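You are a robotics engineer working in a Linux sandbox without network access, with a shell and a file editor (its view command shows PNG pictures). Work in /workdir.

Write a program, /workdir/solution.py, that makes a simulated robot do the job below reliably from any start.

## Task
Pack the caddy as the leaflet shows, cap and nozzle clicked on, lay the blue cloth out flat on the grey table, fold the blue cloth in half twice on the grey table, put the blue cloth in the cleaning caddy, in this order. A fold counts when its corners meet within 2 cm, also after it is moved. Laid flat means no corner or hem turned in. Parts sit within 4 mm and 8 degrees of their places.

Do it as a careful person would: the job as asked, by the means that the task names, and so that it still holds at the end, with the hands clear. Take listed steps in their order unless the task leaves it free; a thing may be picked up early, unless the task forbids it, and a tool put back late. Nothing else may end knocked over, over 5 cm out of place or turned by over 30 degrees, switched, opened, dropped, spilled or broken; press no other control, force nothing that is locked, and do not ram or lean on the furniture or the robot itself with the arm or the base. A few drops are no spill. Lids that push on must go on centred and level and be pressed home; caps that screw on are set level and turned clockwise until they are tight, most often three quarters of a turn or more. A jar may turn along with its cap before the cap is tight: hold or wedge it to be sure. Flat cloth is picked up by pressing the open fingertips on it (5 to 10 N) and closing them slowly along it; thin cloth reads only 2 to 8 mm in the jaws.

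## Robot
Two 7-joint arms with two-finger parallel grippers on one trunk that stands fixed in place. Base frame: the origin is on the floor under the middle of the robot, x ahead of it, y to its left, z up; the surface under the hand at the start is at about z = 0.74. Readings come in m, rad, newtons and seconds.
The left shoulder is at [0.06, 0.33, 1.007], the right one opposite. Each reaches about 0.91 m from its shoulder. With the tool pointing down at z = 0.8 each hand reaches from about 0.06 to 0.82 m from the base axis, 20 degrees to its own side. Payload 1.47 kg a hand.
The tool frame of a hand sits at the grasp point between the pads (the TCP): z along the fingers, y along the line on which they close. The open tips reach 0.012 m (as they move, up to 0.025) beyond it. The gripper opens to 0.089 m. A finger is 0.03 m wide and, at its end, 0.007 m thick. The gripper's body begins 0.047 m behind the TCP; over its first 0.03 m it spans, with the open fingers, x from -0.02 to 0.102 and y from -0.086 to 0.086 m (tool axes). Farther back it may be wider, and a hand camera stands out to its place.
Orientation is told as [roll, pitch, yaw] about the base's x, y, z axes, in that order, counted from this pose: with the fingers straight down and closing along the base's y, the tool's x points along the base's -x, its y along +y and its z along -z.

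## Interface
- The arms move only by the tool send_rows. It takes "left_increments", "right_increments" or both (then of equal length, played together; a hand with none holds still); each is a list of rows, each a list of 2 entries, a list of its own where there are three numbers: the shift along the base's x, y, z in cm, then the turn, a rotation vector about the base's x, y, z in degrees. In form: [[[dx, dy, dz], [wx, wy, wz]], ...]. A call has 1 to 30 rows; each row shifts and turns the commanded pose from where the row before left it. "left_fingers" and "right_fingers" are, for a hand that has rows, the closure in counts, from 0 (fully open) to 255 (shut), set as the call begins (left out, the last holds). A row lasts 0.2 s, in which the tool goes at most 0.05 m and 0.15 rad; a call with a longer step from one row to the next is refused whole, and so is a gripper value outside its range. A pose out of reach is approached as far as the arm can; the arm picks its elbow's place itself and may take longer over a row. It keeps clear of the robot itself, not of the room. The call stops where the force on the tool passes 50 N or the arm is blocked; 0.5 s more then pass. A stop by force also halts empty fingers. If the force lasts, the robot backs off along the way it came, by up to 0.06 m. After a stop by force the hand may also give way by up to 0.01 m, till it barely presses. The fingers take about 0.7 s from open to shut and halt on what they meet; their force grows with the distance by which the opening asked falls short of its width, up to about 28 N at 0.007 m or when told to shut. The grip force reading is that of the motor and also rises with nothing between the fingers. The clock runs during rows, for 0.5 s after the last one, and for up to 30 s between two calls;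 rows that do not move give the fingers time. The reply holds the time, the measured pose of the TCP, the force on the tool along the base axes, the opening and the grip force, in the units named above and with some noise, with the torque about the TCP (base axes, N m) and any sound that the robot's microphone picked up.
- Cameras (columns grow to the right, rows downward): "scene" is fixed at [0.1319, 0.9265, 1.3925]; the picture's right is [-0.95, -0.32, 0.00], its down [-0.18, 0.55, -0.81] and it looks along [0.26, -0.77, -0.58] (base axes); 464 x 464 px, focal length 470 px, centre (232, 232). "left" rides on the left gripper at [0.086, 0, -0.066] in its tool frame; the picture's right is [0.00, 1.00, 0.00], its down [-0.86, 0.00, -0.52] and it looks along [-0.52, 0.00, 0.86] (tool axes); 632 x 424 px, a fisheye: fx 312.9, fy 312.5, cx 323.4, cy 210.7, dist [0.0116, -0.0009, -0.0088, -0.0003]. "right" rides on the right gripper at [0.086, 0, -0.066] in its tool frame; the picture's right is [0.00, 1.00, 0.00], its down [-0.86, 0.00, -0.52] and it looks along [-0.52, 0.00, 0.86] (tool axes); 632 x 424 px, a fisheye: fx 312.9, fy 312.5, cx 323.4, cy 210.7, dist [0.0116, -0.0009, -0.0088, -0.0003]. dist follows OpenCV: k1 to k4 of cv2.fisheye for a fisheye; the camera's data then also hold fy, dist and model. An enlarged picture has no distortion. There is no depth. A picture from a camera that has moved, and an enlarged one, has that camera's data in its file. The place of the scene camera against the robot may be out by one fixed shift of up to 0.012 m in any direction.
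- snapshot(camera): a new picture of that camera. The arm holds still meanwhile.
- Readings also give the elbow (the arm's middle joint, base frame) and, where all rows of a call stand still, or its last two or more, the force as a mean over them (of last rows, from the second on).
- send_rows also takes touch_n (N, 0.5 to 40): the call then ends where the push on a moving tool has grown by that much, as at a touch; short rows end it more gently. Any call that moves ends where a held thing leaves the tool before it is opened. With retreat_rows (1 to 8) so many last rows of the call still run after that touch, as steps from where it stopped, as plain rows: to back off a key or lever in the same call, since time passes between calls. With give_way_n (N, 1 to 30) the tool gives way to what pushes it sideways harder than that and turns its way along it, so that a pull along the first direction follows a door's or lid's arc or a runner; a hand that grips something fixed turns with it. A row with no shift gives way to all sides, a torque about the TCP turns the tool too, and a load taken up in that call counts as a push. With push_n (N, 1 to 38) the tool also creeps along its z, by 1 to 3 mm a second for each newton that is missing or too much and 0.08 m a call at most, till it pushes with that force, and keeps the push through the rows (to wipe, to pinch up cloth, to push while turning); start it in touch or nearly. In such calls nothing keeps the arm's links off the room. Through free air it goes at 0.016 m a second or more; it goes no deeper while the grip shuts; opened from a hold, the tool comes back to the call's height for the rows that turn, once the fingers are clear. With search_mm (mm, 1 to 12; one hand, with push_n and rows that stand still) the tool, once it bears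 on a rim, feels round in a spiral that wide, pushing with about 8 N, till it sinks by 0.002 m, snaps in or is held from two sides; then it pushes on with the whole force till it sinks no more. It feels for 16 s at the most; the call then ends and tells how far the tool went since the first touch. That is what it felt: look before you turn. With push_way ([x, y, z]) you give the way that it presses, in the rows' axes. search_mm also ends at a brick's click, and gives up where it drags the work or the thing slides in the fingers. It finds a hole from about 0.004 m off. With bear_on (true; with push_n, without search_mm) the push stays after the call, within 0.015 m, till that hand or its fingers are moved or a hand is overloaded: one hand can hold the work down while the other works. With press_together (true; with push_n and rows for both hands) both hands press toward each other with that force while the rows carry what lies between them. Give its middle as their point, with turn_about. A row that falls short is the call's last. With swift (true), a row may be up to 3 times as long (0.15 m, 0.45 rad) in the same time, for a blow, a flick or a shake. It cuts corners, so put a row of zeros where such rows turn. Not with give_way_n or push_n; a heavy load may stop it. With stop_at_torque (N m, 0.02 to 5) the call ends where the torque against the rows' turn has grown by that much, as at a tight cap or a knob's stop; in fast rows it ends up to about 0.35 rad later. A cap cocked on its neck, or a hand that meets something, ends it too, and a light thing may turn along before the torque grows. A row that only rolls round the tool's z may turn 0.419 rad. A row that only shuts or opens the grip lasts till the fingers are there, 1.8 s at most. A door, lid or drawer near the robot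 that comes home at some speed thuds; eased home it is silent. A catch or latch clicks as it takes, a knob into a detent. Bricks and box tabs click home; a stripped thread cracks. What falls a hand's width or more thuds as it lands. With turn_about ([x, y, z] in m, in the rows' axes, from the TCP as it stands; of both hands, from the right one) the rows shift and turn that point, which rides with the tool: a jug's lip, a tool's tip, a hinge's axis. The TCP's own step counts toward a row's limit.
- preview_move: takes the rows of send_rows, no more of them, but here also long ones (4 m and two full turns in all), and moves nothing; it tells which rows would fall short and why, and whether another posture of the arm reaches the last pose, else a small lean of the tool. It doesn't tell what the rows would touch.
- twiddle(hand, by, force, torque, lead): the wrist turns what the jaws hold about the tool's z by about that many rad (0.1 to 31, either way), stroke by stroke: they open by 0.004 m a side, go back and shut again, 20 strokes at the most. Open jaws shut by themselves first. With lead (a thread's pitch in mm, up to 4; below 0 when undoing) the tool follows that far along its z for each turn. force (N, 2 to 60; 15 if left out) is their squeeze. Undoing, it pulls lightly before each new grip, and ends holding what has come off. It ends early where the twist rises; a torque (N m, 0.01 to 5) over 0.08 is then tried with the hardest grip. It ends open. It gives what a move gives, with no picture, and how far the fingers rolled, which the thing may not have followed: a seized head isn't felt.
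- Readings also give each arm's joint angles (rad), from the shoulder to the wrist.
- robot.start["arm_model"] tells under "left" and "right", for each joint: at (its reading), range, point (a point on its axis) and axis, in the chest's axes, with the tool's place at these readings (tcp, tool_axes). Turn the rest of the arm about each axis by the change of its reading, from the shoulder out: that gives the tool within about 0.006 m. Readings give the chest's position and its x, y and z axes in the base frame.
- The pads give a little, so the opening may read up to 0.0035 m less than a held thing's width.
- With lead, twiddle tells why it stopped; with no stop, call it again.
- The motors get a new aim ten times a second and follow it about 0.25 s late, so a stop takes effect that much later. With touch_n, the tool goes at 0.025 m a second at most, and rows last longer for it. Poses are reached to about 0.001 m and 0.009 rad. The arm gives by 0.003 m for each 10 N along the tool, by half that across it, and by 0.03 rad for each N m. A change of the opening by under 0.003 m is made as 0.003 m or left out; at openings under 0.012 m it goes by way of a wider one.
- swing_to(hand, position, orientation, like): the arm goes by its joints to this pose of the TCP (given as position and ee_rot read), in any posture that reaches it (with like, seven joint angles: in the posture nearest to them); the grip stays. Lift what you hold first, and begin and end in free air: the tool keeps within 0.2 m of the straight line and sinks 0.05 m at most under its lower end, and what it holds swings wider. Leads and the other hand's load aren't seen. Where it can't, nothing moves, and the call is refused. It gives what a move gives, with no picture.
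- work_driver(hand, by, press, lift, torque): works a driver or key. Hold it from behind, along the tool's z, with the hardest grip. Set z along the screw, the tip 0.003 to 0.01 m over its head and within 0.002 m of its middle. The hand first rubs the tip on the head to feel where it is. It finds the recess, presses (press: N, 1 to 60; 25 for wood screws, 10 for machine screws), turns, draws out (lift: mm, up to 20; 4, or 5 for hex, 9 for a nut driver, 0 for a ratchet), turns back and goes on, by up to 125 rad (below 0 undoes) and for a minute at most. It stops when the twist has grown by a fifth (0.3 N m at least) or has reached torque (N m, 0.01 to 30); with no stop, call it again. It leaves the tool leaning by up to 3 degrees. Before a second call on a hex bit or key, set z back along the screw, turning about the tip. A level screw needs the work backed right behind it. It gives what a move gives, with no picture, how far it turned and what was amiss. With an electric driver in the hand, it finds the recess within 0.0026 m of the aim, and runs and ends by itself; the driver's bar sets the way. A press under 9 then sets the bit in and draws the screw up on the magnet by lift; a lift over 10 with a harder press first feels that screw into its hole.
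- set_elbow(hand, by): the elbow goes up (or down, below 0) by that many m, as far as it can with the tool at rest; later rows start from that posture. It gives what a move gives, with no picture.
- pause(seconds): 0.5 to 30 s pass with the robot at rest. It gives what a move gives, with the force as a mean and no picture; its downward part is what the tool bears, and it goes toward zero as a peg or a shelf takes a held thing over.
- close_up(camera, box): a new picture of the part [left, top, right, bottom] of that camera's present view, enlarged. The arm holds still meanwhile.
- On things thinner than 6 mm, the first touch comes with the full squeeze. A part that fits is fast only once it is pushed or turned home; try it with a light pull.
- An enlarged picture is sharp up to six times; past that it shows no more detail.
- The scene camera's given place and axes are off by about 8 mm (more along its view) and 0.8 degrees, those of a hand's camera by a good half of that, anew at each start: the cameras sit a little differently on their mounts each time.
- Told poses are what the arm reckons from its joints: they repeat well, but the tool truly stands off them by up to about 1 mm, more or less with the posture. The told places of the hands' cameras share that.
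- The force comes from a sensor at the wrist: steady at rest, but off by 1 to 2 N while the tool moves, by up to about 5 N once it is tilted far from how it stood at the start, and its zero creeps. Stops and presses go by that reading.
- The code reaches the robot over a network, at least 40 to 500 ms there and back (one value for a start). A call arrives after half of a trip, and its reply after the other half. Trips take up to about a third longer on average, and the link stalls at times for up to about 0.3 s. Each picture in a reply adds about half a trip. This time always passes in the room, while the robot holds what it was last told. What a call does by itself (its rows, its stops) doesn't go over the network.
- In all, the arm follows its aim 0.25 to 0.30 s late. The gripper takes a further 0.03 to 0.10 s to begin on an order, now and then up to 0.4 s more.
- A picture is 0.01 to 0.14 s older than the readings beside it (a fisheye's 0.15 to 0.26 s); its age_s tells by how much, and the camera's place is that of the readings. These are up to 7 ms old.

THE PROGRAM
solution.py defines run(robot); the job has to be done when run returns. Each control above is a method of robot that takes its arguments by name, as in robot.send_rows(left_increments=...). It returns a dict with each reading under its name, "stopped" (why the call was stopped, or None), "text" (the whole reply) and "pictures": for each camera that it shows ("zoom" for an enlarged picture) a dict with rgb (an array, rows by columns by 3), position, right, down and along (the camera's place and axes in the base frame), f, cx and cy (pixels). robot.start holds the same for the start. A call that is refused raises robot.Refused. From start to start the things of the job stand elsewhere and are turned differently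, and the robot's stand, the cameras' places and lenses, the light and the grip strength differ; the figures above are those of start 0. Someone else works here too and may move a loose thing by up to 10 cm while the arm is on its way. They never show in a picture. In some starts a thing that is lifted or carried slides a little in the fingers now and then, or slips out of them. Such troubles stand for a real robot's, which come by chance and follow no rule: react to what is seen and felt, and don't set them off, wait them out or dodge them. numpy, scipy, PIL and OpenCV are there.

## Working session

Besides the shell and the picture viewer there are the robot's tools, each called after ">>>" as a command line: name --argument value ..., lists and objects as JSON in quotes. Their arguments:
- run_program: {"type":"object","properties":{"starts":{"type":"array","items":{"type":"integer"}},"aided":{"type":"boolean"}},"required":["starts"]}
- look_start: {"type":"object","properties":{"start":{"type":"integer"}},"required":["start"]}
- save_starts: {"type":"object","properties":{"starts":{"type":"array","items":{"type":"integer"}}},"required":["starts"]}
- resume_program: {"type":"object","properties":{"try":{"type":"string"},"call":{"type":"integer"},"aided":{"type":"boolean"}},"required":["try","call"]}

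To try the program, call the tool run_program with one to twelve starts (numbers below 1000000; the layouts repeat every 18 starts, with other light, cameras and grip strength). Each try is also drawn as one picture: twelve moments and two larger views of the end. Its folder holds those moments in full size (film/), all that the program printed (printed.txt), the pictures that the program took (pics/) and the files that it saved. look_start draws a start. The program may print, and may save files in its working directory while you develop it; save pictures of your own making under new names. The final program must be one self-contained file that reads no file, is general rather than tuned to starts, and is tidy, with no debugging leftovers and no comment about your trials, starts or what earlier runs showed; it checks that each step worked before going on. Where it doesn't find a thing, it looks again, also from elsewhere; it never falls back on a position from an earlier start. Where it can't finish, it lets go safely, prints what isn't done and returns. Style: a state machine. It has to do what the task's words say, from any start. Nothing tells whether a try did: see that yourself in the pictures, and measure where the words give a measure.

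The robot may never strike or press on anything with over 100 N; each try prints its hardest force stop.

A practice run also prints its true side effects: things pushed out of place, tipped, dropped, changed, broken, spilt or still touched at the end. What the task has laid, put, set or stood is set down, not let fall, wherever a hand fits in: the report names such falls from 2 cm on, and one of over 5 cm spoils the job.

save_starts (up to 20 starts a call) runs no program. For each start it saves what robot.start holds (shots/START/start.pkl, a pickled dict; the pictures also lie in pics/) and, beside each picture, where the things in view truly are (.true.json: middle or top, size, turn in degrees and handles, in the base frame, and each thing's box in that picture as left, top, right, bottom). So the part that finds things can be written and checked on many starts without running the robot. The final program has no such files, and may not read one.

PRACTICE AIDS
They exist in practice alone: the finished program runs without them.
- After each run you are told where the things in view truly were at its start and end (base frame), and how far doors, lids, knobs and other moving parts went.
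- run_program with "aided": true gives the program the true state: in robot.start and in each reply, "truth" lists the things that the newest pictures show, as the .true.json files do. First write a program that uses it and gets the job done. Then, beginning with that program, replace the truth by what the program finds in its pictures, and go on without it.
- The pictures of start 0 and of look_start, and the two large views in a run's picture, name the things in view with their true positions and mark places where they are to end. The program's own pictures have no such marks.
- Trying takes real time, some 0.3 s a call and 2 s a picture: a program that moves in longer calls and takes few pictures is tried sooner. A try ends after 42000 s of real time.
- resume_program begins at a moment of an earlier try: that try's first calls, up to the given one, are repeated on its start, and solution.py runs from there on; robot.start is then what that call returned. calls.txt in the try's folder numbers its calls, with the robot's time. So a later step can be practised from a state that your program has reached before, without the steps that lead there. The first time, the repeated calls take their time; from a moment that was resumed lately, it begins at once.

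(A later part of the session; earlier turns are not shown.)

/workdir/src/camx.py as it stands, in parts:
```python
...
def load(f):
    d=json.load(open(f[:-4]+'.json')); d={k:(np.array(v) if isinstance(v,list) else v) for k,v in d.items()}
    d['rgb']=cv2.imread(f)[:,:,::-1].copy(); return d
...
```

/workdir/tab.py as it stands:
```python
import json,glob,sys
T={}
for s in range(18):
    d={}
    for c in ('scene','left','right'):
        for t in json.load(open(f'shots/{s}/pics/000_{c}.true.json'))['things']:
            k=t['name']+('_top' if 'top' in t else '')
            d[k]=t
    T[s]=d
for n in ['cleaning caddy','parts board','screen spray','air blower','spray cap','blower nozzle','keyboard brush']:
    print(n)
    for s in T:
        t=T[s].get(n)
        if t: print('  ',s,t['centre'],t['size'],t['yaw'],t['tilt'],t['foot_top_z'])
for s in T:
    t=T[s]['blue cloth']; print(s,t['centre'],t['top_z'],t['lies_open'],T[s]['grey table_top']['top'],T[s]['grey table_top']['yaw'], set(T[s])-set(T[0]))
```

```bash
cd /workdir; cat exp/lib8.py; cat exp/e9.py; cat s2.sh
```

```text
EDGE={0:(-80,-20),2:(-70,-5),3:(-60,-20),6:(-55,-10),7:(-78,-15),9:(-92,-22),10:(-105,-5),11:(-50,0),12:(-55,5),15:(-92,-25),16:(-60,5),17:(-75,-5)}
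YC={0:-.08,2:.02,3:-.04,6:-.03,7:-.06,9:-.03,10:-.1,11:-.07,12:-.02,15:-.04,16:-.03,17:-.1}
SG={'left':1,'right':-1}; X=np.array([1.,0,0]); Y=np.array([0,1.,0])
IN={'left':tool_axes(-np.pi/2),'right':tool_axes(np.pi/2)}; OUT={'left':IN['right'],'right':IN['left']}
B=[None]
def corners(tag):
    t=truth('blue cloth'); C=np.array(t['own_corners'])
    say('   ',tag,t['own_corners'],'open',t['lies_open'],'top',t['top_z']); return C
def spread(C): return round(1000*max(np.linalg.norm((p-q)[:2]) for p in C for q in C))
def go(routes,step=.048,gaps=None,**k): return B[0].follow(B[0].through(routes,step),gaps,**k)
def press(hs,up=0,n=7):
    b=B[0]
    go({h:[(at_height(b.at(h),.7755+up),None)] for h in hs},0.03)
    go({h:[(at_height(b.at(h),.7675+up),None)]*3 for h in hs},push_n=n); show(b,'pressed',hs)
def pinch(hs,up=0,plain=False):
    b=B[0]; press(hs,up)
    if plain: go({h:[(b.at(h)+[0,0,.0005],None)]*2 for h in hs},gaps={h:0 for h in hs})
    else: b.still(hs,2,{h:0 for h in hs},push_n=7)
    show(b,'shut',hs)
def plough(hs,out,g,steps,up=0):
    """out: outward direction; inner finger stays"""
    b=B[0]; press(hs,up)
    for k in range(1,steps):
        go({h:[(b.at(h)-out*g/steps/2,None)] for h in hs},gaps={h:g*(1-k/steps) for h in hs},push_n=7); show(b,'step',hs)
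    b.still(hs,2,{h:0 for h in hs},push_n=7); show(b,'shut',hs)
def rel(hs,pts,d,step=.03,gaps=None):
    b=B[0]; go({h:[(at_height(b.at(h)+t*d,z),None) for t,z in pts] for h in hs},step,gaps)
def let_go(hs,d,run=.05,gap=.05):
    b=B[0]; go({h:[(b.at(h)+run*d,None),(b.at(h)+run*d+[0,0,.03],None)] for h in hs},.025,{h:gap for h in hs})
def leaning(R,out,deg): return turn(np.cross(UP,out)*np.radians(deg))@R
def lay_flat(robot):
    b=B[0]=Body(robot); s=START%18
    for h,y in(('left',.17),('right',-.22)): b.swing(h,np.array([.42,y,1.0]),tool_axes(0))
    a3,a2=np.radians(EDGE[s]); R={'left':tool_axes(a3),'right':tool_axes(a2)}
    hs=HANDS; C=np.array(truth('blue cloth',robot.start)['own_corners'])
    for g,f in((.04,.005),(.05,.01),(.06,.01)):
        inn=g/2-f
        P={'left':C[3]+.018*heading(a3)+inn*heading(a3-np.pi/2),'right':C[2]+.018*heading(a2)+inn*heading(a2+np.pi/2)}
        go({h:b.crossing(h,at_height(P[h],.83),R[h]) for h in hs},gaps={h:g for h in hs})
        pinch(hs,plain=True); hs=[h for h in hs if b.gap(h)<.0005]
        if not hs: break
        go({h:[(b.at(h)+[0,0,.04],None)] for h in hs},gaps={h:.03 for h in hs}); C=corners('retry')
    yc=YC[s]
    go({h:[(b.at(h)+[0,0,.05],None),([.34,yc+SG[h]*.135,1.12],IN[h])] for h in HANDS},gaps={h:0 for h in HANDS}); show(b,'lifted')
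    go({h:[([.34,yc+SG[h]*.175,1.12],None)] for h in HANDS},touch_n=2); show(b,'stretched'); corners('hang')
    if min(b.gap(h) for h in HANDS)<0.0003: raise Exception('dropped')
    w=(b.at('left')[1]-b.at('right')[1])/2-.002; xf=.595
    go({h:[([x,yc+SG[h]*w,z],None) for x,z in [(.23,1.12),(.24,1.085),(.29,1.045),(xf-.04,.82),(xf,.804)]] for h in HANDS},.035)
    let_go(HANDS,X)
    C=corners('FLAT'); say('sides',[round(float(np.linalg.norm(C[i]-C[(i+1)%4])),3) for i in range(4)])
    return b,yc,C
def best_line(C):
    """fold line that brings 0 on 3 and 1 on 2"""
    M=C.mean(0); e0=unit(at_height((C[1]+C[2])-(C[0]+C[3]),0))
    def res(p):
        e=heading(azimuth_of(e0)+p[0]); n=np.cross(UP,e); m=M+p[1]*n
        f=lambda q:q-2*((q-m)@n)*n
        return np.r_[(f(C[0])-C[3])[:2],(f(C[1])-C[2])[:2]]
    p=least_squares(res,[0,0]).x; e=heading(azimuth_of(e0)+p[0]); return M+p[1]*np.cross(UP,e),e
def fold1(yc,C,d,ls=1.,gap=.04,x0=None):
    b=B[0]; L,Rr=(C[0]+C[3])/2,(C[1]+C[2])/2; m,e=best_line(C); n=np.cross(UP,e)
    L=L-ls*((L-m)@n)*n; Rr=Rr-ls*((Rr-m)@n)*n; e=unit(at_height(Rr-L,0))
    P={'left':L+.018*e,'right':Rr-.018*e}; R={'left':tool_axes(azimuth_of(e)),'right':tool_axes(azimuth_of(-e))}
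    go({h:[(at_height(P[h],.82),R[h])] for h in HANDS},gaps={h:gap for h in HANDS}); pinch(HANDS,plain=True); corners('pinched')
    w=np.linalg.norm(b.at('left')-b.at('right'))/2; x0=x0 or (.27 if d>0 else .52)
    go({h:[(at_height(b.at(h),.94),None),([x0,yc+SG[h]*w,.945],IN[h])] for h in HANDS},.03,{h:0 for h in HANDS}); corners('hang')
    rel(HANDS,[(.01,.925),(.03,.905),(.16,.80),(.20,.79)],d*X,.025)
    let_go(HANDS,d*X)
    C=corners('FOLD1'); say('miss1',1000*(C[3]-C[0])[:2],1000*(C[2]-C[1])[:2]); return C
def tray_of(robot):
    cad=np.array(truth('cleaning caddy',robot.start)['centre']); tray=np.array([t for t in robot.start['truth'] if t['name']=='cleaning caddy' and 'top' in t][0]['top'])
    return tray,unit(at_height(cad-tray,0))
def look(h,c,az,half=110):
    b=B[0]; go({h:b.crossing(h,at_height(c-.02*heading(az),.90),tool_axes(az))},gaps={h:.088}); zoom(b,h,c,half)
def m2_lay(hs,d,z=0.):
    rel(hs,[(.10,.905+z),(.16,.85+z),(.205,.80+z),(.23,.79+z)],d,.025)
def in_line(n,P,R,g):
    b=B[0]
    go({h:[(at_height(b.at(h),.90),None)]+b.crossing(h,[P[h][0],b.at(h)[1]+SG[h]*.03,.92],R[h]) for h in HANDS},gaps={h:g for h in HANDS})
    go({h:[(at_height(P[h],.88),R[h]),(at_height(P[h],.80),None)] for h in HANDS})
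def carry(robot,diag,cg,depth=.006):
    b=B[0]; h='right'; C=corners('before carry')
    tray,holes=tray_of(robot); side=np.cross(UP,holes); m=C.mean(0)
    P=m-diag*(cg/2-depth-.015); best=None; arm=b.arms[h]
    for s1 in(1,-1):
        for s2 in(1,-1):
            d=unit(-holes+s2*side); a0=azimuth_of(s1*diag); a1=a0+azimuth_of(d)-azimuth_of(diag)
            R0,R1=tool_axes(a0),tool_axes(a1)
            score=min(arm.ease(at_height(P,.77),R0),arm.ease(at_height(tray-.15*d,1.0),R1),arm.ease(at_height(tray+.14*d,.8),R1))
            if score>0: score=min(score,.3)-.05*abs(arm.posture(at_height(P,.9),R0)[6]-arm.posture(at_height(tray,.9),R1)[6])+1
            if best is None or score>best[0]: best=(score,R0,R1,d,a0)
    score,R0,R1,d,a0=best; say('entry',d,score)
    go({h:b.crossing(h,at_height(P,.85),R0)},gaps={h:cg}); go({h:[(at_height(P,.81),None)]})
    pinch([h],-.004); corners('pinched')
    go({h:[(b.at(h)+[0,0,.03],None),(at_height(b.at(h)-.08*diag,.91),None),(at_height(b.at(h)-.12*diag,1.04),None)]},.03,{h:0}); show(b,'up',[h]); corners('up')
    go({h:b.crossing(h,at_height(tray-.16*d,1.04),R1)},.035)
    go({h:[(at_height(tray+t*d,z),None) for t,z in[(-.16,1.0),(-.13,.975),(-.07,.94),(.07,.825),(.10,.808)]]},.025); show(b,'in',[h]); corners('in')
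    let_go([h],d,.03,.055); go({h:[(b.at(h)+[0,0,.10],None)]})
    go({h:[(at_height(tray,.96),None)]},gaps={h:.088}); zoom(b,h,tray,190)
    C=corners('END'); say('spread3',spread(C),'centre',np.array(truth('blue cloth')['centre'])-tray)
VAR={9:('C',.005,.02,1,(.045,3,3)),27:('C',.005,.04,1,(.05,4,3)),45:('C',.008,.025,1,(.045,0,3)),
     16:('C',.008,.045,3,(.05,3,1)),34:('C',.003,.03,3,(.045,6,3)),52:('C',.011,.02,1,(.055,3,4)),
     12:('M',.06,1,.0),30:('M',.07,1,0),48:('M',.08,1,0),15:('M',.06,-1,0),33:('M',.07,-1,0),51:('M',.07,-1,.01)}
def flip(P,A,d,zl,target):
    b=B[0]; z0=b.at('left')[2]
    arc=lambda h,s,z:(at_height(P[h]+s*(A[h]-P[h]),z),None)
    go({h:[arc(h,.02,z0+.02),arc(h,.2,z0+.085),arc(h,.5,z0+.115),arc(h,.8,z0+.07)] for h in HANDS},.025,{h:0 for h in HANDS}); show(b,'over')
    A=target(corners('over'))
    go({h:[(at_height(A[h]-.015*d,zl+.015),None),(at_height(A[h],zl),None)] for h in HANDS},.02); show(b,'down'); corners('held')
def wipe(d,g,hs=HANDS):
    b=B[0]; go({h:[(b.at(h)+.065*d,None),(b.at(h)+.075*d+[0,0,.04],None)] for h in hs},.02,{h:g for h in hs})
def experiment(robot):
    v=VAR[START]; say('layout',START%18,v)
    b,yc,C=lay_flat(robot); a=.038
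    if v[0]=='C':
        _,hh,gr,st,(g,lean,steps)=v; gap=.04; inn=gap/2-.005
        e=unit(at_height(C[2]-C[3],0)); n=np.cross(e,UP)
        P={'left':C[3]+.018*e+inn*n,'right':C[2]-.018*e+inn*n}; R={'left':tool_axes(azimuth_of(e)),'right':tool_axes(azimuth_of(-e))}
        go({h:[(at_height(P[h],.80),R[h])] for h in HANDS},gaps={h:gap for h in HANDS}); plough(HANDS,-n,gap,st); C=corners('pinched')
        P={h:b.at(h) for h in HANDS}; half=np.linalg.norm(P['left']-P['right'])/2
        def target1(C):
            mid=(C[0]+C[1])/2; e2=unit(e+unit(at_height(C[1]-C[0],0))); o=np.cross(e2,UP)
            return {h:at_height(mid-SG[h]*half*e2-a*o,.766) for h in HANDS}
        flip(P,target1(C),n,.7655+hh,target1); wipe(n,gr)
        go({h:[([.36,yc+SG[h]*.17,.88],None)] for h in HANDS},gaps={h:.085 for h in HANDS})
        for h,i in zip(HANDS,(0,1)): zoom(b,h,C[i]+.05*X,130)
        C=corners('FOLD1'); say('miss1',1000*(C[3]-C[0]),1000*(C[2]-C[1]))
        e=unit(at_height(C[0]+C[3]-C[1]-C[2],0)); n=np.cross(e,UP)
        E=C[0]+e*max(0,(C[3]-C[0])@e)+n*max(0,(C[3]-C[0])@n); inn=g/2-.005-.024*np.sin(np.radians(lean))
        P={'right':E+.018*n-inn*e,'left':E+.142*n-inn*e}
        R={'left':leaning(tool_axes(azimuth_of(n)),e,lean),'right':leaning(tool_axes(azimuth_of(-n)),e,lean)}
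        C1=C; in_line(n,P,R,g); plough(HANDS,e,g,steps,.002+g/2*np.sin(np.radians(lean))); C=corners('pinched')
        P={h:b.at(h) for h in HANDS}; sh=((C1[0]+C1[3])/2-P['right'])@n
        def target2(C): return {h:at_height((C[1]+C[2])/2+(a+g-.04)*e-sh*n+P[h]-P['right'],.766) for h in HANDS}
        flip(P,target2(C),-e,.7685+hh,target2); wipe(-e,gr+.008); diag=unit(-n-e)
    else:
        _,g,d,off=v
        L,Rr=(C[0]+C[3])/2,(C[1]+C[2])/2; e=unit(at_height(Rr-L,0))
        P={'left':L+.018*e,'right':Rr-.018*e}; R={'left':tool_axes(azimuth_of(e)),'right':tool_axes(azimuth_of(-e))}
        go({h:[(at_height(P[h],.82),R[h])] for h in HANDS},gaps={h:.04 for h in HANDS}); pinch(HANDS,plain=True); corners('pinched')
        w=np.linalg.norm(b.at('left')-b.at('right'))/2; x0=.25 if d>0 else .56
        go({h:[(at_height(b.at(h),.94),None),([x0,yc+SG[h]*w,.94],IN[h])] for h in HANDS},.03,{h:0 for h in HANDS}); corners('hang')
        m2_lay(HANDS,d*X); let_go(HANDS,d*X)
        C=corners('FOLD1'); say('miss1',1000*(C[3]-C[0]),1000*(C[2]-C[1]))
        e=unit(at_height(C[0]+C[3]-C[1]-C[2],0)); n=np.cross(e,UP); M=C.mean(0); o=d*n
        P={'right':M+(.018 if d>0 else -.142+off)*n,'left':M+(.142 if d>0 else -.018+off)*n}
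        R={'left':tool_axes(azimuth_of(n)),'right':tool_axes(azimuth_of(-n))}
        in_line(n,P,R,g); pinch(HANDS,.0); corners('pinched')
        rel(HANDS,[(0,.94),(.15,.945)],e,.03,{h:0 for h in HANDS}); show(b,'hang'); corners('hang')
        m2_lay(HANDS,-e,.005); show(b,'down'); corners('held'); let_go(HANDS,-e); diag=unit(e-o)
    go({'left':[(b.at('left')+[.02,.02,.10],None),([.42,.33,1.02],None)],'right':[(b.at('right')+[0,-.02,.10],None)]},gaps={h:.085 for h in HANDS})
    h='right'; c=np.array(truth('blue cloth')['centre']); look(h,c,np.pi*.8,150)
    C=corners('FOLD2'); say('spread2',spread(C),'left-right',1000*((C[0]+C[3]-C[1]-C[2])/2)[:2],'centre',c-C.mean(0))
    if spread(C)<60: carry(robot,diag,.07+.009*(START//18))
#!/bin/bash
r=$1; pat=$2; shift; shift
for s in "$@"; do echo "== $s $(head -1 runs/${r}_start$s/log.txt)"; sed -n '/FLAT/,$p' runs/${r}_start$s/log.txt | grep -E "miss|spread|TEXT|Error|STOP|Exception|$pat" | grep -v "changed by" | sed -E 's/\| ([lr]) \[[^]]*\] F\[[^]]*\]/\1/g; s/real=[0-9]+ //; s/([^0-9])0\./\1./g; s/, / /g; s/\] \[/|/g; s/ +/ /g; s/out of reach approached as far as the arm can//; s/\(1 is at the shoulder\)//' | uniq | cut -c1-150; done
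```

```bash
cd /workdir; cat exp/r2.py; cat runs/015_start34/log.txt | cut -c1-260; ./s2.sh 013 "FOLD|held|END" 9 27 45 16 34 52 | cut -c1-170
```

```text
def experiment(robot):
    b=B[0]=Body(robot); _LAST[0]=robot.start; say('arm_model' in robot.start, list(robot.start.get('pictures',{})))
    v=View(b.call('snapshot',camera='scene')['pictures']['scene']); p0=b.at('left')
    u=v.pixels(p0+[-.02,.018,-.02])
    def pic(tag):
        b.call('close_up',camera='scene',box=[int(u[0]-30),int(u[1]-30),int(u[0]+30),int(u[1]+30)]); show(b,tag); corners(tag)
    go({h:[(at_height(b.at(h),.7745),None)] for h in HANDS}); pic('held')
    b.still(HANDS,2,{'left':.025,'right':.04}); pic('open')
    for k in range(7):
        go({h:[(b.at(h)-.008*X,None)] for h in HANDS}); pic('step')
    go({h:[(b.at(h)+[-.01,0,.04],None)] for h in HANDS}); pic('end')
True []
#3 t=53.6 real=462 held | l [0.3261, 0.1539, 0.7749] F[0.0, -0.2, 0.0] gap 0.0032 gf 5 | r [0.3346, -0.1561, 0.7734] F[-0.2, 0.5, -0.4] gap 0.0029 gf 5
    held [[0.271, 0.169, 0.741], [0.302, -0.175, 0.741], [0.335, -0.173, 0.748], [0.326, 0.171, 0.751]] open 0.51 top 0.766
#5 t=55.6 real=482 open | l [0.3262, 0.1539, 0.7748] F[0.0, 0.1, 0.0] gap 0.0253 gf 0 | r [0.3349, -0.1559, 0.7734] F[-0.2, 0.3, -0.4] gap 0.0401 gf 0
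    open [[0.271, 0.169, 0.741], [0.302, -0.175, 0.741], [0.354, -0.176, 0.746], [0.34, 0.172, 0.747]] open 0.51 top 0.759
#7 t=56.9 real=492 step | l [0.3179, 0.1541, 0.7747] F[-0.2, 0.0, 0.0] gap 0.0253 gf 0 | r [0.3267, -0.1563, 0.7733] F[-0.3, 0.1, 0.2] gap 0.0401 gf 0
    step [[0.271, 0.169, 0.741], [0.302, -0.175, 0.741], [0.348, -0.175, 0.746], [0.332, 0.171, 0.747]] open 0.51 top 0.76
#9 t=58.2 real=504 step | l [0.31, 0.1536, 0.7748] F[-0.1, 0.1, 0.0] gap 0.0253 gf 0 | r [0.3194, -0.1562, 0.7735] F[-0.1, 0.2, 0.0] gap 0.0401 gf 0
    step [[0.271, 0.169, 0.741], [0.302, -0.175, 0.741], [0.34, -0.175, 0.746], [0.326, 0.171, 0.749]] open 0.51 top 0.76
#11 t=59.7 real=515 step | l [0.302, 0.1539, 0.7744] F[0.2, 0.3, 0.2] gap 0.0253 gf 0 | r [0.3115, -0.1558, 0.7733] F[0.0, 0.1, -0.1] gap 0.0401 gf 0
    step [[0.271, 0.169, 0.741], [0.302, -0.175, 0.741], [0.333, -0.173, 0.747], [0.323, 0.17, 0.75]] open 0.51 top 0.76
#13 t=61.1 real=525 step | l [0.2949, 0.1541, 0.7743] F[-0.1, 0.0, 0.2] gap 0.0253 gf 0 | r [0.3028, -0.1563, 0.7735] F[-0.3, -0.2, -0.1] gap 0.0401 gf 0
    step [[0.271, 0.169, 0.741], [0.3, -0.174, 0.741], [0.331, -0.172, 0.748], [0.318, 0.17, 0.755]] open 0.51 top 0.76
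#15 t=62.5 real=537 step | l [0.2861, 0.154, 0.7746] F[0.1, 0.1, 0.1] gap 0.0253 gf 0 | r [0.2953, -0.1561, 0.7736] F[-0.2, 0.4, 0.1] gap 0.0401 gf 0
    step [[0.271, 0.169, 0.741], [0.3, -0.174, 0.741], [0.329, -0.172, 0.752], [0.313, 0.168, 0.761]] open 0.51 top 0.761
#17 t=63.9 real=548 step | l [0.2786, 0.1539, 0.7745] F[-0.1, 0.1, 0.1] gap 0.0253 gf 0 | r [0.287, -0.1566, 0.7735] F[-0.3, 0.3, -0.2] gap 0.0401 gf 0
    step [[0.271, 0.169, 0.741], [0.3, -0.174, 0.741], [0.323, -0.172, 0.759], [0.306, 0.168, 0.761]] open 0.51 top 0.761
#19 t=65.2 real=558 step | l [0.2704, 0.1543, 0.7745] F[0.1, -0.1, 0.1] gap 0.0253 gf 0 | r [0.2788, -0.1562, 0.7736] F[-0.2, 0.0, -0.3] gap 0.0401 gf 0
    step [[0.271, 0.169, 0.741], [0.3, -0.174, 0.741], [0.313, -0.172, 0.761], [0.302, 0.169, 0.76]] open 0.51 top 0.761
#21 t=66.6 real=569 end | l [0.2601, 0.1535, 0.8144] F[0.0, 0.1, 0.3] gap 0.0253 gf 0 | r [0.2687, -0.1562, 0.8138] F[-0.3, 0.5, -0.3] gap 0.0401 gf 0
    end [[0.271, 0.169, 0.741], [0.3, -0.174, 0.741], [0.306, -0.172, 0.759], [0.302, 0.169, 0.76]] open 0.51 top 0.76
== 9 layout 9 ('C', 0.005, 0.02, 1, (0.045, 3, 3))
 held [[.287 .153 .741|.316 -.19 .741|.351 -.192 .745|.34 .158 .745]] open .5 top .762
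 FOLD1 [[.239 .149 .741|.275 -.189 .741|.278 -.193 .756|.262 .153 .76]] open .5 top .76
miss1 [23. 4. 19.| 3. -4. 15.]
 #29 send_rows TEXT left hand : row 6 (row 6: joint 1 at its end ; short by .007 m and .0 rad)
 held [[.269 -.145 .749|.267 -.196 .741|.264 -.201 .75|.278 -.144 .755]] open .26 top .777
 #30 send_rows TEXT left hand : row 1 (row 1: joint 1 at its end ; short by .016 m and .0 rad)
 FOLD2 [[.272 -.185 .757|.268 -.196 .741|.265 -.201 .748|.278 -.195 .758]] open .26 top .76
spread2 17 left-right [8.5 8.5] centre [ .0712 .0873 -.007 ]
 END [[.581 -.538 .766|.593 -.554 .746|.59 -.552 .764|.584 -.54 .767]] open .25 top .775
spread3 20 centre [ .013 -.013 .007]
== 27 layout 9 ('C', 0.005, 0.04, 1, (0.05, 4, 3))
 held [[.286 .158 .741|.314 -.184 .741|.348 -.187 .745|.341 .162 .746]] open .51 top .763
 FOLD1 [[.254 .158 .741|.281 -.183 .741|.28 -.186 .757|.271 .16 .754]] open .51 top .76
miss1 [17. 2. 13.|-1. -3. 16.]
 held [[.275 -.128 .751|.272 -.173 .741|.262 -.175 .743|.283 -.127 .755]] open .26 top .781
 #30 send_rows TEXT left hand : row 1 (row 1: joint 1 at its end ; short by .003 m and .0 rad)
 FOLD2 [[.27 -.162 .756|.27 -.173 .741|.26 -.174 .743|.278 -.17 .76]] open .26 top .766
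spread2 18 left-right [9. 7.5] centre [ .0845 .0717 -.006 ]
 END [[.557 -.552 .774|.541 -.558 .746|.561 -.559 .774|.575 -.531 .769]] open .23 top .785
spread3 43 centre [ .009 -.013 .011]
== 45 layout 9 ('C', 0.008, 0.025, 1, (0.045, 0, 3))
 held [[.288 .155 .741|.315 -.187 .741|.349 -.187 .748|.342 .159 .749]] open .5 top .766
 FOLD1 [[.288 .155 .741|.315 -.187 .741|.312 -.189 .747|.307 .158 .754]] open .5 top .758
miss1 [19. 3. 13.|-3. -2. 6.]
 #29 send_rows TEXT left hand : row 3 (row 3: joint 1 at its end ; short by .005 m and .0 rad)
 held [[.338 -.061 .747|.315 -.178 .741|.31 -.18 .744|.327 -.12 .768]] open .25 top .797
 #30 send_rows TEXT left hand : row 1 (row 1: joint 1 at its end ; short by .016 m and .0 rad)
 FOLD2 [[.33 -.074 .747|.315 -.178 .741|.31 -.18 .745|.332 -.172 .758]] open .25 top .773
spread2 108 left-right [18.5 56. ] centre [ .0742 .06 -.0018]
== 16 layout 16 ('C', 0.008, 0.045, 3, (0.05, 3, 1))
 held [[.293 .172 .741|.298 -.17 .741|.342 -.175 .749|.341 .167 .75]] open .49 top .767
 FOLD1 [[.295 .174 .741|.277 -.161 .741|.284 -.174 .76|.305 .164 .757]] open .49 top .76
miss1 [ 10. -10. 16.| 7. -13. 19.]
 held [[.29 -.106 .751|.283 -.155 .741|.283 -.163 .758|.307 -.108 .772]] open .26 top .775
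 #30 send_rows TEXT left hand : row 1 (row 1: joint 1 at its end ; short by .006 m and .0 rad)
 FOLD2 [[.292 -.133 .766|.283 -.155 .741|.283 -.163 .758|.291 -.148 .755]] open .26 top .766
spread2 31 left-right [ 8.5 18.5] centre [ .0818 .0738 -.01 ]
 END [[.447 -.599 .758|.457 -.61 .746|.467 -.608 .749|.453 -.601 .759]] open .24 top .787
spread3 22 centre [ . -.021 .009]
== 34 layout 16 ('C', 0.003, 0.03, 3, (0.045, 6, 3))
 held [[.271 .169 .741|.302 -.175 .741|.336 -.173 .743|.326 .171 .744]] open .51 top .759
 FOLD1 [[.239 .17 .741|.25 -.174 .741|.25 -.171 .756|.268 .17 .758]] open .52 top .759
miss1 [29. . 17.| . 3. 15.]
 held [[.246 -.134 .748|.252 -.184 .741|.251 -.181 .754|.266 -.131 .748]] open .27 top .766
 #32 send_rows TEXT left hand : row 1 (row 1: joint 1 at its end ; short by .004 m and .0 rad)
 FOLD2 [[.25 -.143 .746|.256 -.185 .741|.252 -.184 .743|.263 -.156 .761]] open .27 top .778
spread2 42 left-right [ 2.5 35. ] centre [ .0768 .081 -.0018]
 END [[.441 -.584 .777|.463 -.609 .746|.461 -.611 .746|.468 -.597 .77]] open .24 top .786
spread3 34 centre [ .008 -.019 .012]
== 52 layout 16 ('C', 0.011, 0.02, 1, (0.055, 3, 4))
 held [[.293 .175 .741|.316 -.168 .741|.349 -.171 .75|.349 .174 .753]] open .5 top .77
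 FOLD1 [[.254 .176 .741|.277 -.166 .741|.279 -.169 .756|.273 .172 .753]] open .5 top .758
miss1 [19. -4. 12.| 2. -3. 15.]
 held [[.286 -.11 .759|.27 -.162 .741|.264 -.163 .747|.293 -.109 .764]] open .25 top .784
 #31 send_rows TEXT left hand : row 2 (row 2: joint 1 at its end ; short by .006 m and .0 rad)
 FOLD2 [[.277 -.158 .758|.264 -.159 .741|.257 -.16 .744|.281 -.17 .754]] open .26 top .766
spread2 26 left-right [18.5 -4.5] centre [ .0902 .0658 -.0033]
 END [[.428 -.59 .775|.437 -.594 .746|.422 -.593 .769|.429 -.601 .764]] open .23 top .779
spread3 15 centre [-.006 -.019 .01 ]
```

```bash
cd /workdir; python3 - <<'E'
import pickle,numpy as np
np.set_printoptions(precision=3,suppress=True,linewidth=200)
s=pickle.load(open('shots/0/start.pkl','rb'))
for h in('left','right'):
    m=s['arm_model'][h]; print(h,np.array(m['range']).T); print(np.array(m['axis'])[0],m['at'])
C=pickle.load(open('runs/013_start34/calls.pkl','rb'))
for c in C[18:36]:
    r=c[3]
    if 'left_position' in r: print(c[0],c[1],np.array(r['left_position']),np.array(r['left_joint angles']),np.array(r['left_elbow']),'|',np.array(r['right_position']),np.array(r['right_joint angles']))
E
python3 tab.py | head -60; ls runs/013_start34/pics
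```

```text
left [[-3.054 -2.025 -3.054 -0.052 -3.054 -1.658 -3.054]
 [ 3.054  2.059  3.054  3.159  3.054  3.107  3.054]]
[ 0.  0. -1.] [0.87546, -0.28135, -0.20735, 2.06263, -0.05899, 1.35577, -2.45166]
right [[-3.054 -2.025 -3.054 -0.052 -3.054 -1.658 -3.054]
 [ 3.054  2.059  3.054  3.159  3.054  3.107  3.054]]
[0. 0. 1.] [1.31895, -0.69743, -0.77178, 2.21587, -0.46827, 1.47777, -2.41763]
19 send_rows [0.252 0.152 0.808] [ 0.504 -0.426  0.3    2.962  0.213  0.597 -0.953] [-0.013  0.353  1.295] | [ 0.261 -0.158  0.807] [ 0.646 -0.398  0.075  2.957  0.058  0.581 -0.92 ]
20 send_rows [0.358 0.14  0.88 ] [ 0.365 -0.272  0.202  2.59   0.072  0.817 -1.045] [0.029 0.331 1.303] | [ 0.359 -0.199  0.879] [ 0.501 -0.365 -0.093  2.674 -0.04   0.831 -1.145]
23 send_rows [0.41  0.17  0.919] [ 0.122 -0.258  0.246  2.454  0.209  0.915  0.223] [0.033 0.32  1.303] | [ 0.287 -0.229  0.921] [ 0.799 -0.757 -0.283  2.773 -0.298  1.18  -2.409]
24 send_rows [0.411 0.153 0.8  ] [ 2.059 -0.539 -1.698  2.517 -0.763  0.66   0.962] [0.179 0.444 1.255] | [0.286 0.154 0.8  ] [ 1.147  0.499  0.003  1.854 -0.056  0.892 -1.944]
25 send_rows [0.411 0.153 0.781] [ 2.157 -0.541 -1.817  2.515 -0.808  0.607  0.988] [0.192 0.437 1.251] | [0.285 0.155 0.78 ] [ 1.143  0.534  0.007  1.862 -0.061  0.848 -1.939]
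26 send_rows [0.411 0.154 0.772] [ 2.196 -0.546 -1.868  2.515 -0.833  0.585  1.002] [0.197 0.435 1.249] | [0.286 0.156 0.768] [ 1.14   0.557  0.01   1.868 -0.065  0.808 -1.936]
27 send_rows [0.411 0.146 0.77 ] [ 2.241 -0.552 -1.894  2.501 -0.841  0.583  1.025] [0.203 0.431 1.248] | [0.286 0.149 0.768] [ 1.131  0.539  0.012  1.897 -0.065  0.798 -1.944]
28 send_rows [0.411 0.138 0.768] [ 2.286 -0.559 -1.918  2.487 -0.848  0.583  1.049] [0.209 0.426 1.246] | [0.286 0.142 0.769] [ 1.127  0.52   0.01   1.927 -0.07   0.784 -1.946]
29 send_rows [0.411 0.137 0.767] [ 2.293 -0.559 -1.923  2.485 -0.852  0.581  1.052] [0.21  0.425 1.246] | [0.287 0.141 0.769] [ 1.124  0.52   0.012  1.929 -0.07   0.785 -1.946]
30 send_rows [ 0.411 -0.079  0.836] [ 2.997 -0.672 -2.04   1.977 -0.714  0.866  1.309] [0.266 0.313 1.221] | [ 0.287 -0.078  0.833] [ 0.934 -0.145 -0.061  2.613 -0.115  0.759 -2.173]
31 send_rows [ 0.412 -0.134  0.771] [ 3.061 -1.246 -1.826  1.754 -1.29   1.171  1.585] [0.345 0.302 1.088] | [ 0.289 -0.129  0.775] [ 0.869 -0.073 -0.122  2.775 -0.178  0.513 -2.227]
32 send_rows [ 0.413 -0.145  0.77 ] [ 3.06  -1.555 -1.581  1.705 -1.564  1.457  1.618] [0.356 0.302 1.011] | [ 0.288 -0.146  0.772] [ 0.848 -0.098 -0.145  2.812 -0.199  0.51  -2.25 ]
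33 send_rows [0.42  0.329 1.02 ] [ 1.862 -1.599 -0.833  2.149 -1.07   2.101  1.03 ] [0.182 0.6   1.034] | [ 0.287 -0.166  0.871] [ 0.864 -0.476 -0.187  2.765 -0.209  0.934 -2.299]
34 send_rows [0.42  0.328 1.02 ] [ 1.862 -1.597 -0.833  2.15  -1.07   2.1    1.031] [0.181 0.6   1.035] | [ 0.349 -0.097  0.9  ] [ 0.815 -0.241 -0.136  2.496 -0.037  0.887 -1.805]
36 send_rows [0.42  0.328 1.02 ] [ 1.861 -1.597 -0.833  2.15  -1.068  2.1    1.03 ] [0.181 0.6   1.035] | [ 0.269 -0.155  0.85 ] [ 0.55  -0.52   0.168  2.883  0.115  0.777 -0.162]
cleaning caddy
   0 [0.472, -0.429, 0.755] [0.246, 0.31, 0.03] 90.0 0 [0.74, 0.77]
   1 [0.453, -0.323, 0.755] [0.246, 0.31, 0.03] -135.0 0 [0.74, 0.77]
   2 [0.472, -0.366, 0.755] [0.246, 0.31, 0.03] 159.0 0 [0.74, 0.77]
   3 [0.467, -0.447, 0.755] [0.246, 0.31, 0.03] 127.0 0 [0.74, 0.77]
   4 [0.435, -0.289, 0.755] [0.246, 0.31, 0.03] 151.0 0 [0.74, 0.77]
   5 [0.417, -0.348, 0.755] [0.246, 0.31, 0.03] 25.0 0 [0.74, 0.77]
   6 [0.459, -0.435, 0.755] [0.246, 0.31, 0.03] -161.0 0 [0.74, 0.77]
   7 [0.426, -0.499, 0.755] [0.246, 0.31, 0.03] 35.0 0 [0.74, 0.77]
   8 [0.445, -0.357, 0.755] [0.246, 0.31, 0.03] -143.0 0 [0.74, 0.77]
   9 [0.485, -0.422, 0.755] [0.246, 0.31, 0.03] 75.0 0 [0.74, 0.77]
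   10 [0.448, -0.497, 0.755] [0.246, 0.31, 0.03] 4.0 0 [0.74, 0.77]
   11 [0.45, -0.466, 0.755] [0.246, 0.31, 0.03] -26.0 0 [0.74, 0.77]
   12 [0.446, -0.427, 0.755] [0.246, 0.31, 0.03] 46.0 0 [0.74, 0.77]
   13 [0.453, -0.346, 0.755] [0.246, 0.31, 0.03] 119.0 0 [0.74, 0.77]
   14 [0.457, -0.304, 0.755] [0.246, 0.31, 0.03] 121.0 0 [0.74, 0.77]
   15 [0.44, -0.427, 0.755] [0.246, 0.31, 0.03] -82.0 0 [0.74, 0.77]
   16 [0.446, -0.447, 0.755] [0.246, 0.31, 0.03] 39.0 0 [0.74, 0.77]
   17 [0.434, -0.47, 0.755] [0.246, 0.31, 0.03] 94.0 0 [0.74, 0.77]
parts board
   0 [0.402, 0.252, 0.753] [0.08, 0.32, 0.027] -66.0 0 [0.74, 0.767]
   1 [0.486, 0.341, 0.753] [0.08, 0.32, 0.027] -87.0 0 [0.74, 0.767]
   2 [0.394, 0.294, 0.753] [0.08, 0.32, 0.027] -82.0 0 [0.74, 0.767]
   3 [0.42, 0.249, 0.753] [0.08, 0.32, 0.027] -102.0 0 [0.74, 0.767]
   4 [0.396, 0.401, 0.753] [0.08, 0.32, 0.027] -94.0 0 [0.74, 0.767]
   5 [0.393, 0.349, 0.753] [0.08, 0.32, 0.027] -86.0 0 [0.74, 0.767]
   6 [0.483, 0.288, 0.753] [0.08, 0.32, 0.027] -76.0 0 [0.74, 0.767]
   7 [0.53, 0.314, 0.753] [0.08, 0.32, 0.027] -101.0 0 [0.74, 0.767]
   8 [0.392, 0.246, 0.753] [0.08, 0.32, 0.027] -106.0 0 [0.74, 0.767]
   9 [0.457, 0.334, 0.753] [0.08, 0.32, 0.027] -73.0 0 [0.74, 0.767]
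   10 [0.518, 0.302, 0.753] [0.08, 0.32, 0.027] -108.0 0 [0.74, 0.767]
   11 [0.425, 0.297, 0.753] [0.08, 0.32, 0.027] -81.0 0 [0.74, 0.767]
   12 [0.512, 0.303, 0.753] [0.08, 0.32, 0.027] -100.0 0 [0.74, 0.767]
   13 [0.382, 0.275, 0.753] [0.08, 0.32, 0.027] -84.0 0 [0.74, 0.767]
   14 [0.421, 0.372, 0.753] [0.08, 0.32, 0.027] -98.0 0 [0.74, 0.767]
   15 [0.488, 0.251, 0.753] [0.08, 0.32, 0.027] -96.0 0 [0.74, 0.767]
   16 [0.387, 0.304, 0.753] [0.08, 0.32, 0.027] -95.0 0 [0.74, 0.767]
   17 [0.375, 0.266, 0.753] [0.08, 0.32, 0.027] -92.0 0 [0.74, 0.767]
screen spray
   0 [0.522, 0.172, 0.758] [0.037, 0.037, 0.107] -156.0 90 [0.732, 0.784]
   1 [0.612, 0.462, 0.759] [0.037, 0.037, 0.107] 4.0 90 [0.732, 0.785]
   2 [0.449, 0.275, 0.811] [0.037, 0.037, 0.107] -51.0 0 [0.758, 0.865]
   3 [0.473, 0.212, 0.811] [0.037, 0.037, 0.107] 85.0 0 [0.758, 0.865]
   4 [0.458, 0.396, 0.811] [0.037, 0.037, 0.107] -94.0 0 [0.758, 0.865]
   5 [0.561, 0.254, 0.758] [0.037, 0.037, 0.107] -175.0 90 [0.732, 0.784]
   6 [0.577, 0.344, 0.811] [0.037, 0.037, 0.107] 51.0 0 [0.758, 0.865]
   7 [0.435, 0.359, 0.811] [0.037, 0.037, 0.107] 170.0 0 [0.758, 0.865]
   8 [0.314, 0.271, 0.811] [0.037, 0.037, 0.107] -145.0 0 [0.758, 0.865]
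   9 [0.331, 0.294, 0.811] [0.037, 0.037, 0.107] 116.0 0 [0.758, 0.865]
   10 [0.3, 0.389, 0.758] [0.037, 0.037, 0.107] -108.0 90 [0.737, 0.779]
   11 [0.576, 0.209, 0.758] [0.037, 0.037, 0.107] 9.0 90 [0.732, 0.784]
   12 [0.567, 0.428, 0.759] [0.037, 0.037, 0.107] 169.0 90 [0.737, 0.78]
   13 [0.36, 0.147, 0.759] [0.037, 0.037, 0.107] 4.0 90 [0.737, 0.78]
   14 [0.438, 0.257, 0.758] [0.037, 0.037, 0.107] 174.0 90 [0.737, 0.779]
   15 [0.369, 0.281, 0.811] [0.037, 0.037, 0.107] -76.0 0 [0.758, 0.865]
   16 [0.449, 0.298, 0.811] [0.037, 0.037, 0.107] -95.0 0 [0.758, 0.865]
   17 [0.387, 0.134, 0.758] [0.037, 0.037, 0.107] -3.0 90 [0.732, 0.784]
air blower
   0 [0.544, 0.315, 0.805] [0.051, 0.051, 0.095] 124.0 0 [0.758, 0.853]
   1 [0.639, 0.314, 0.805] [0.051, 0.051, 0.095] 128.0 0 [0.758, 0.853]
000_left.json
000_left.png
000_right.json
000_right.png
000_scene.json
000_scene.png
029_zoom.json
029_zoom.png
030_zoom.json
030_zoom.png
048_zoom.json
048_zoom.png
064_zoom.json
064_zoom.pngException ignored on flushing sys.stdout:
BrokenPipeError: [Errno 32] Broken pipe
```

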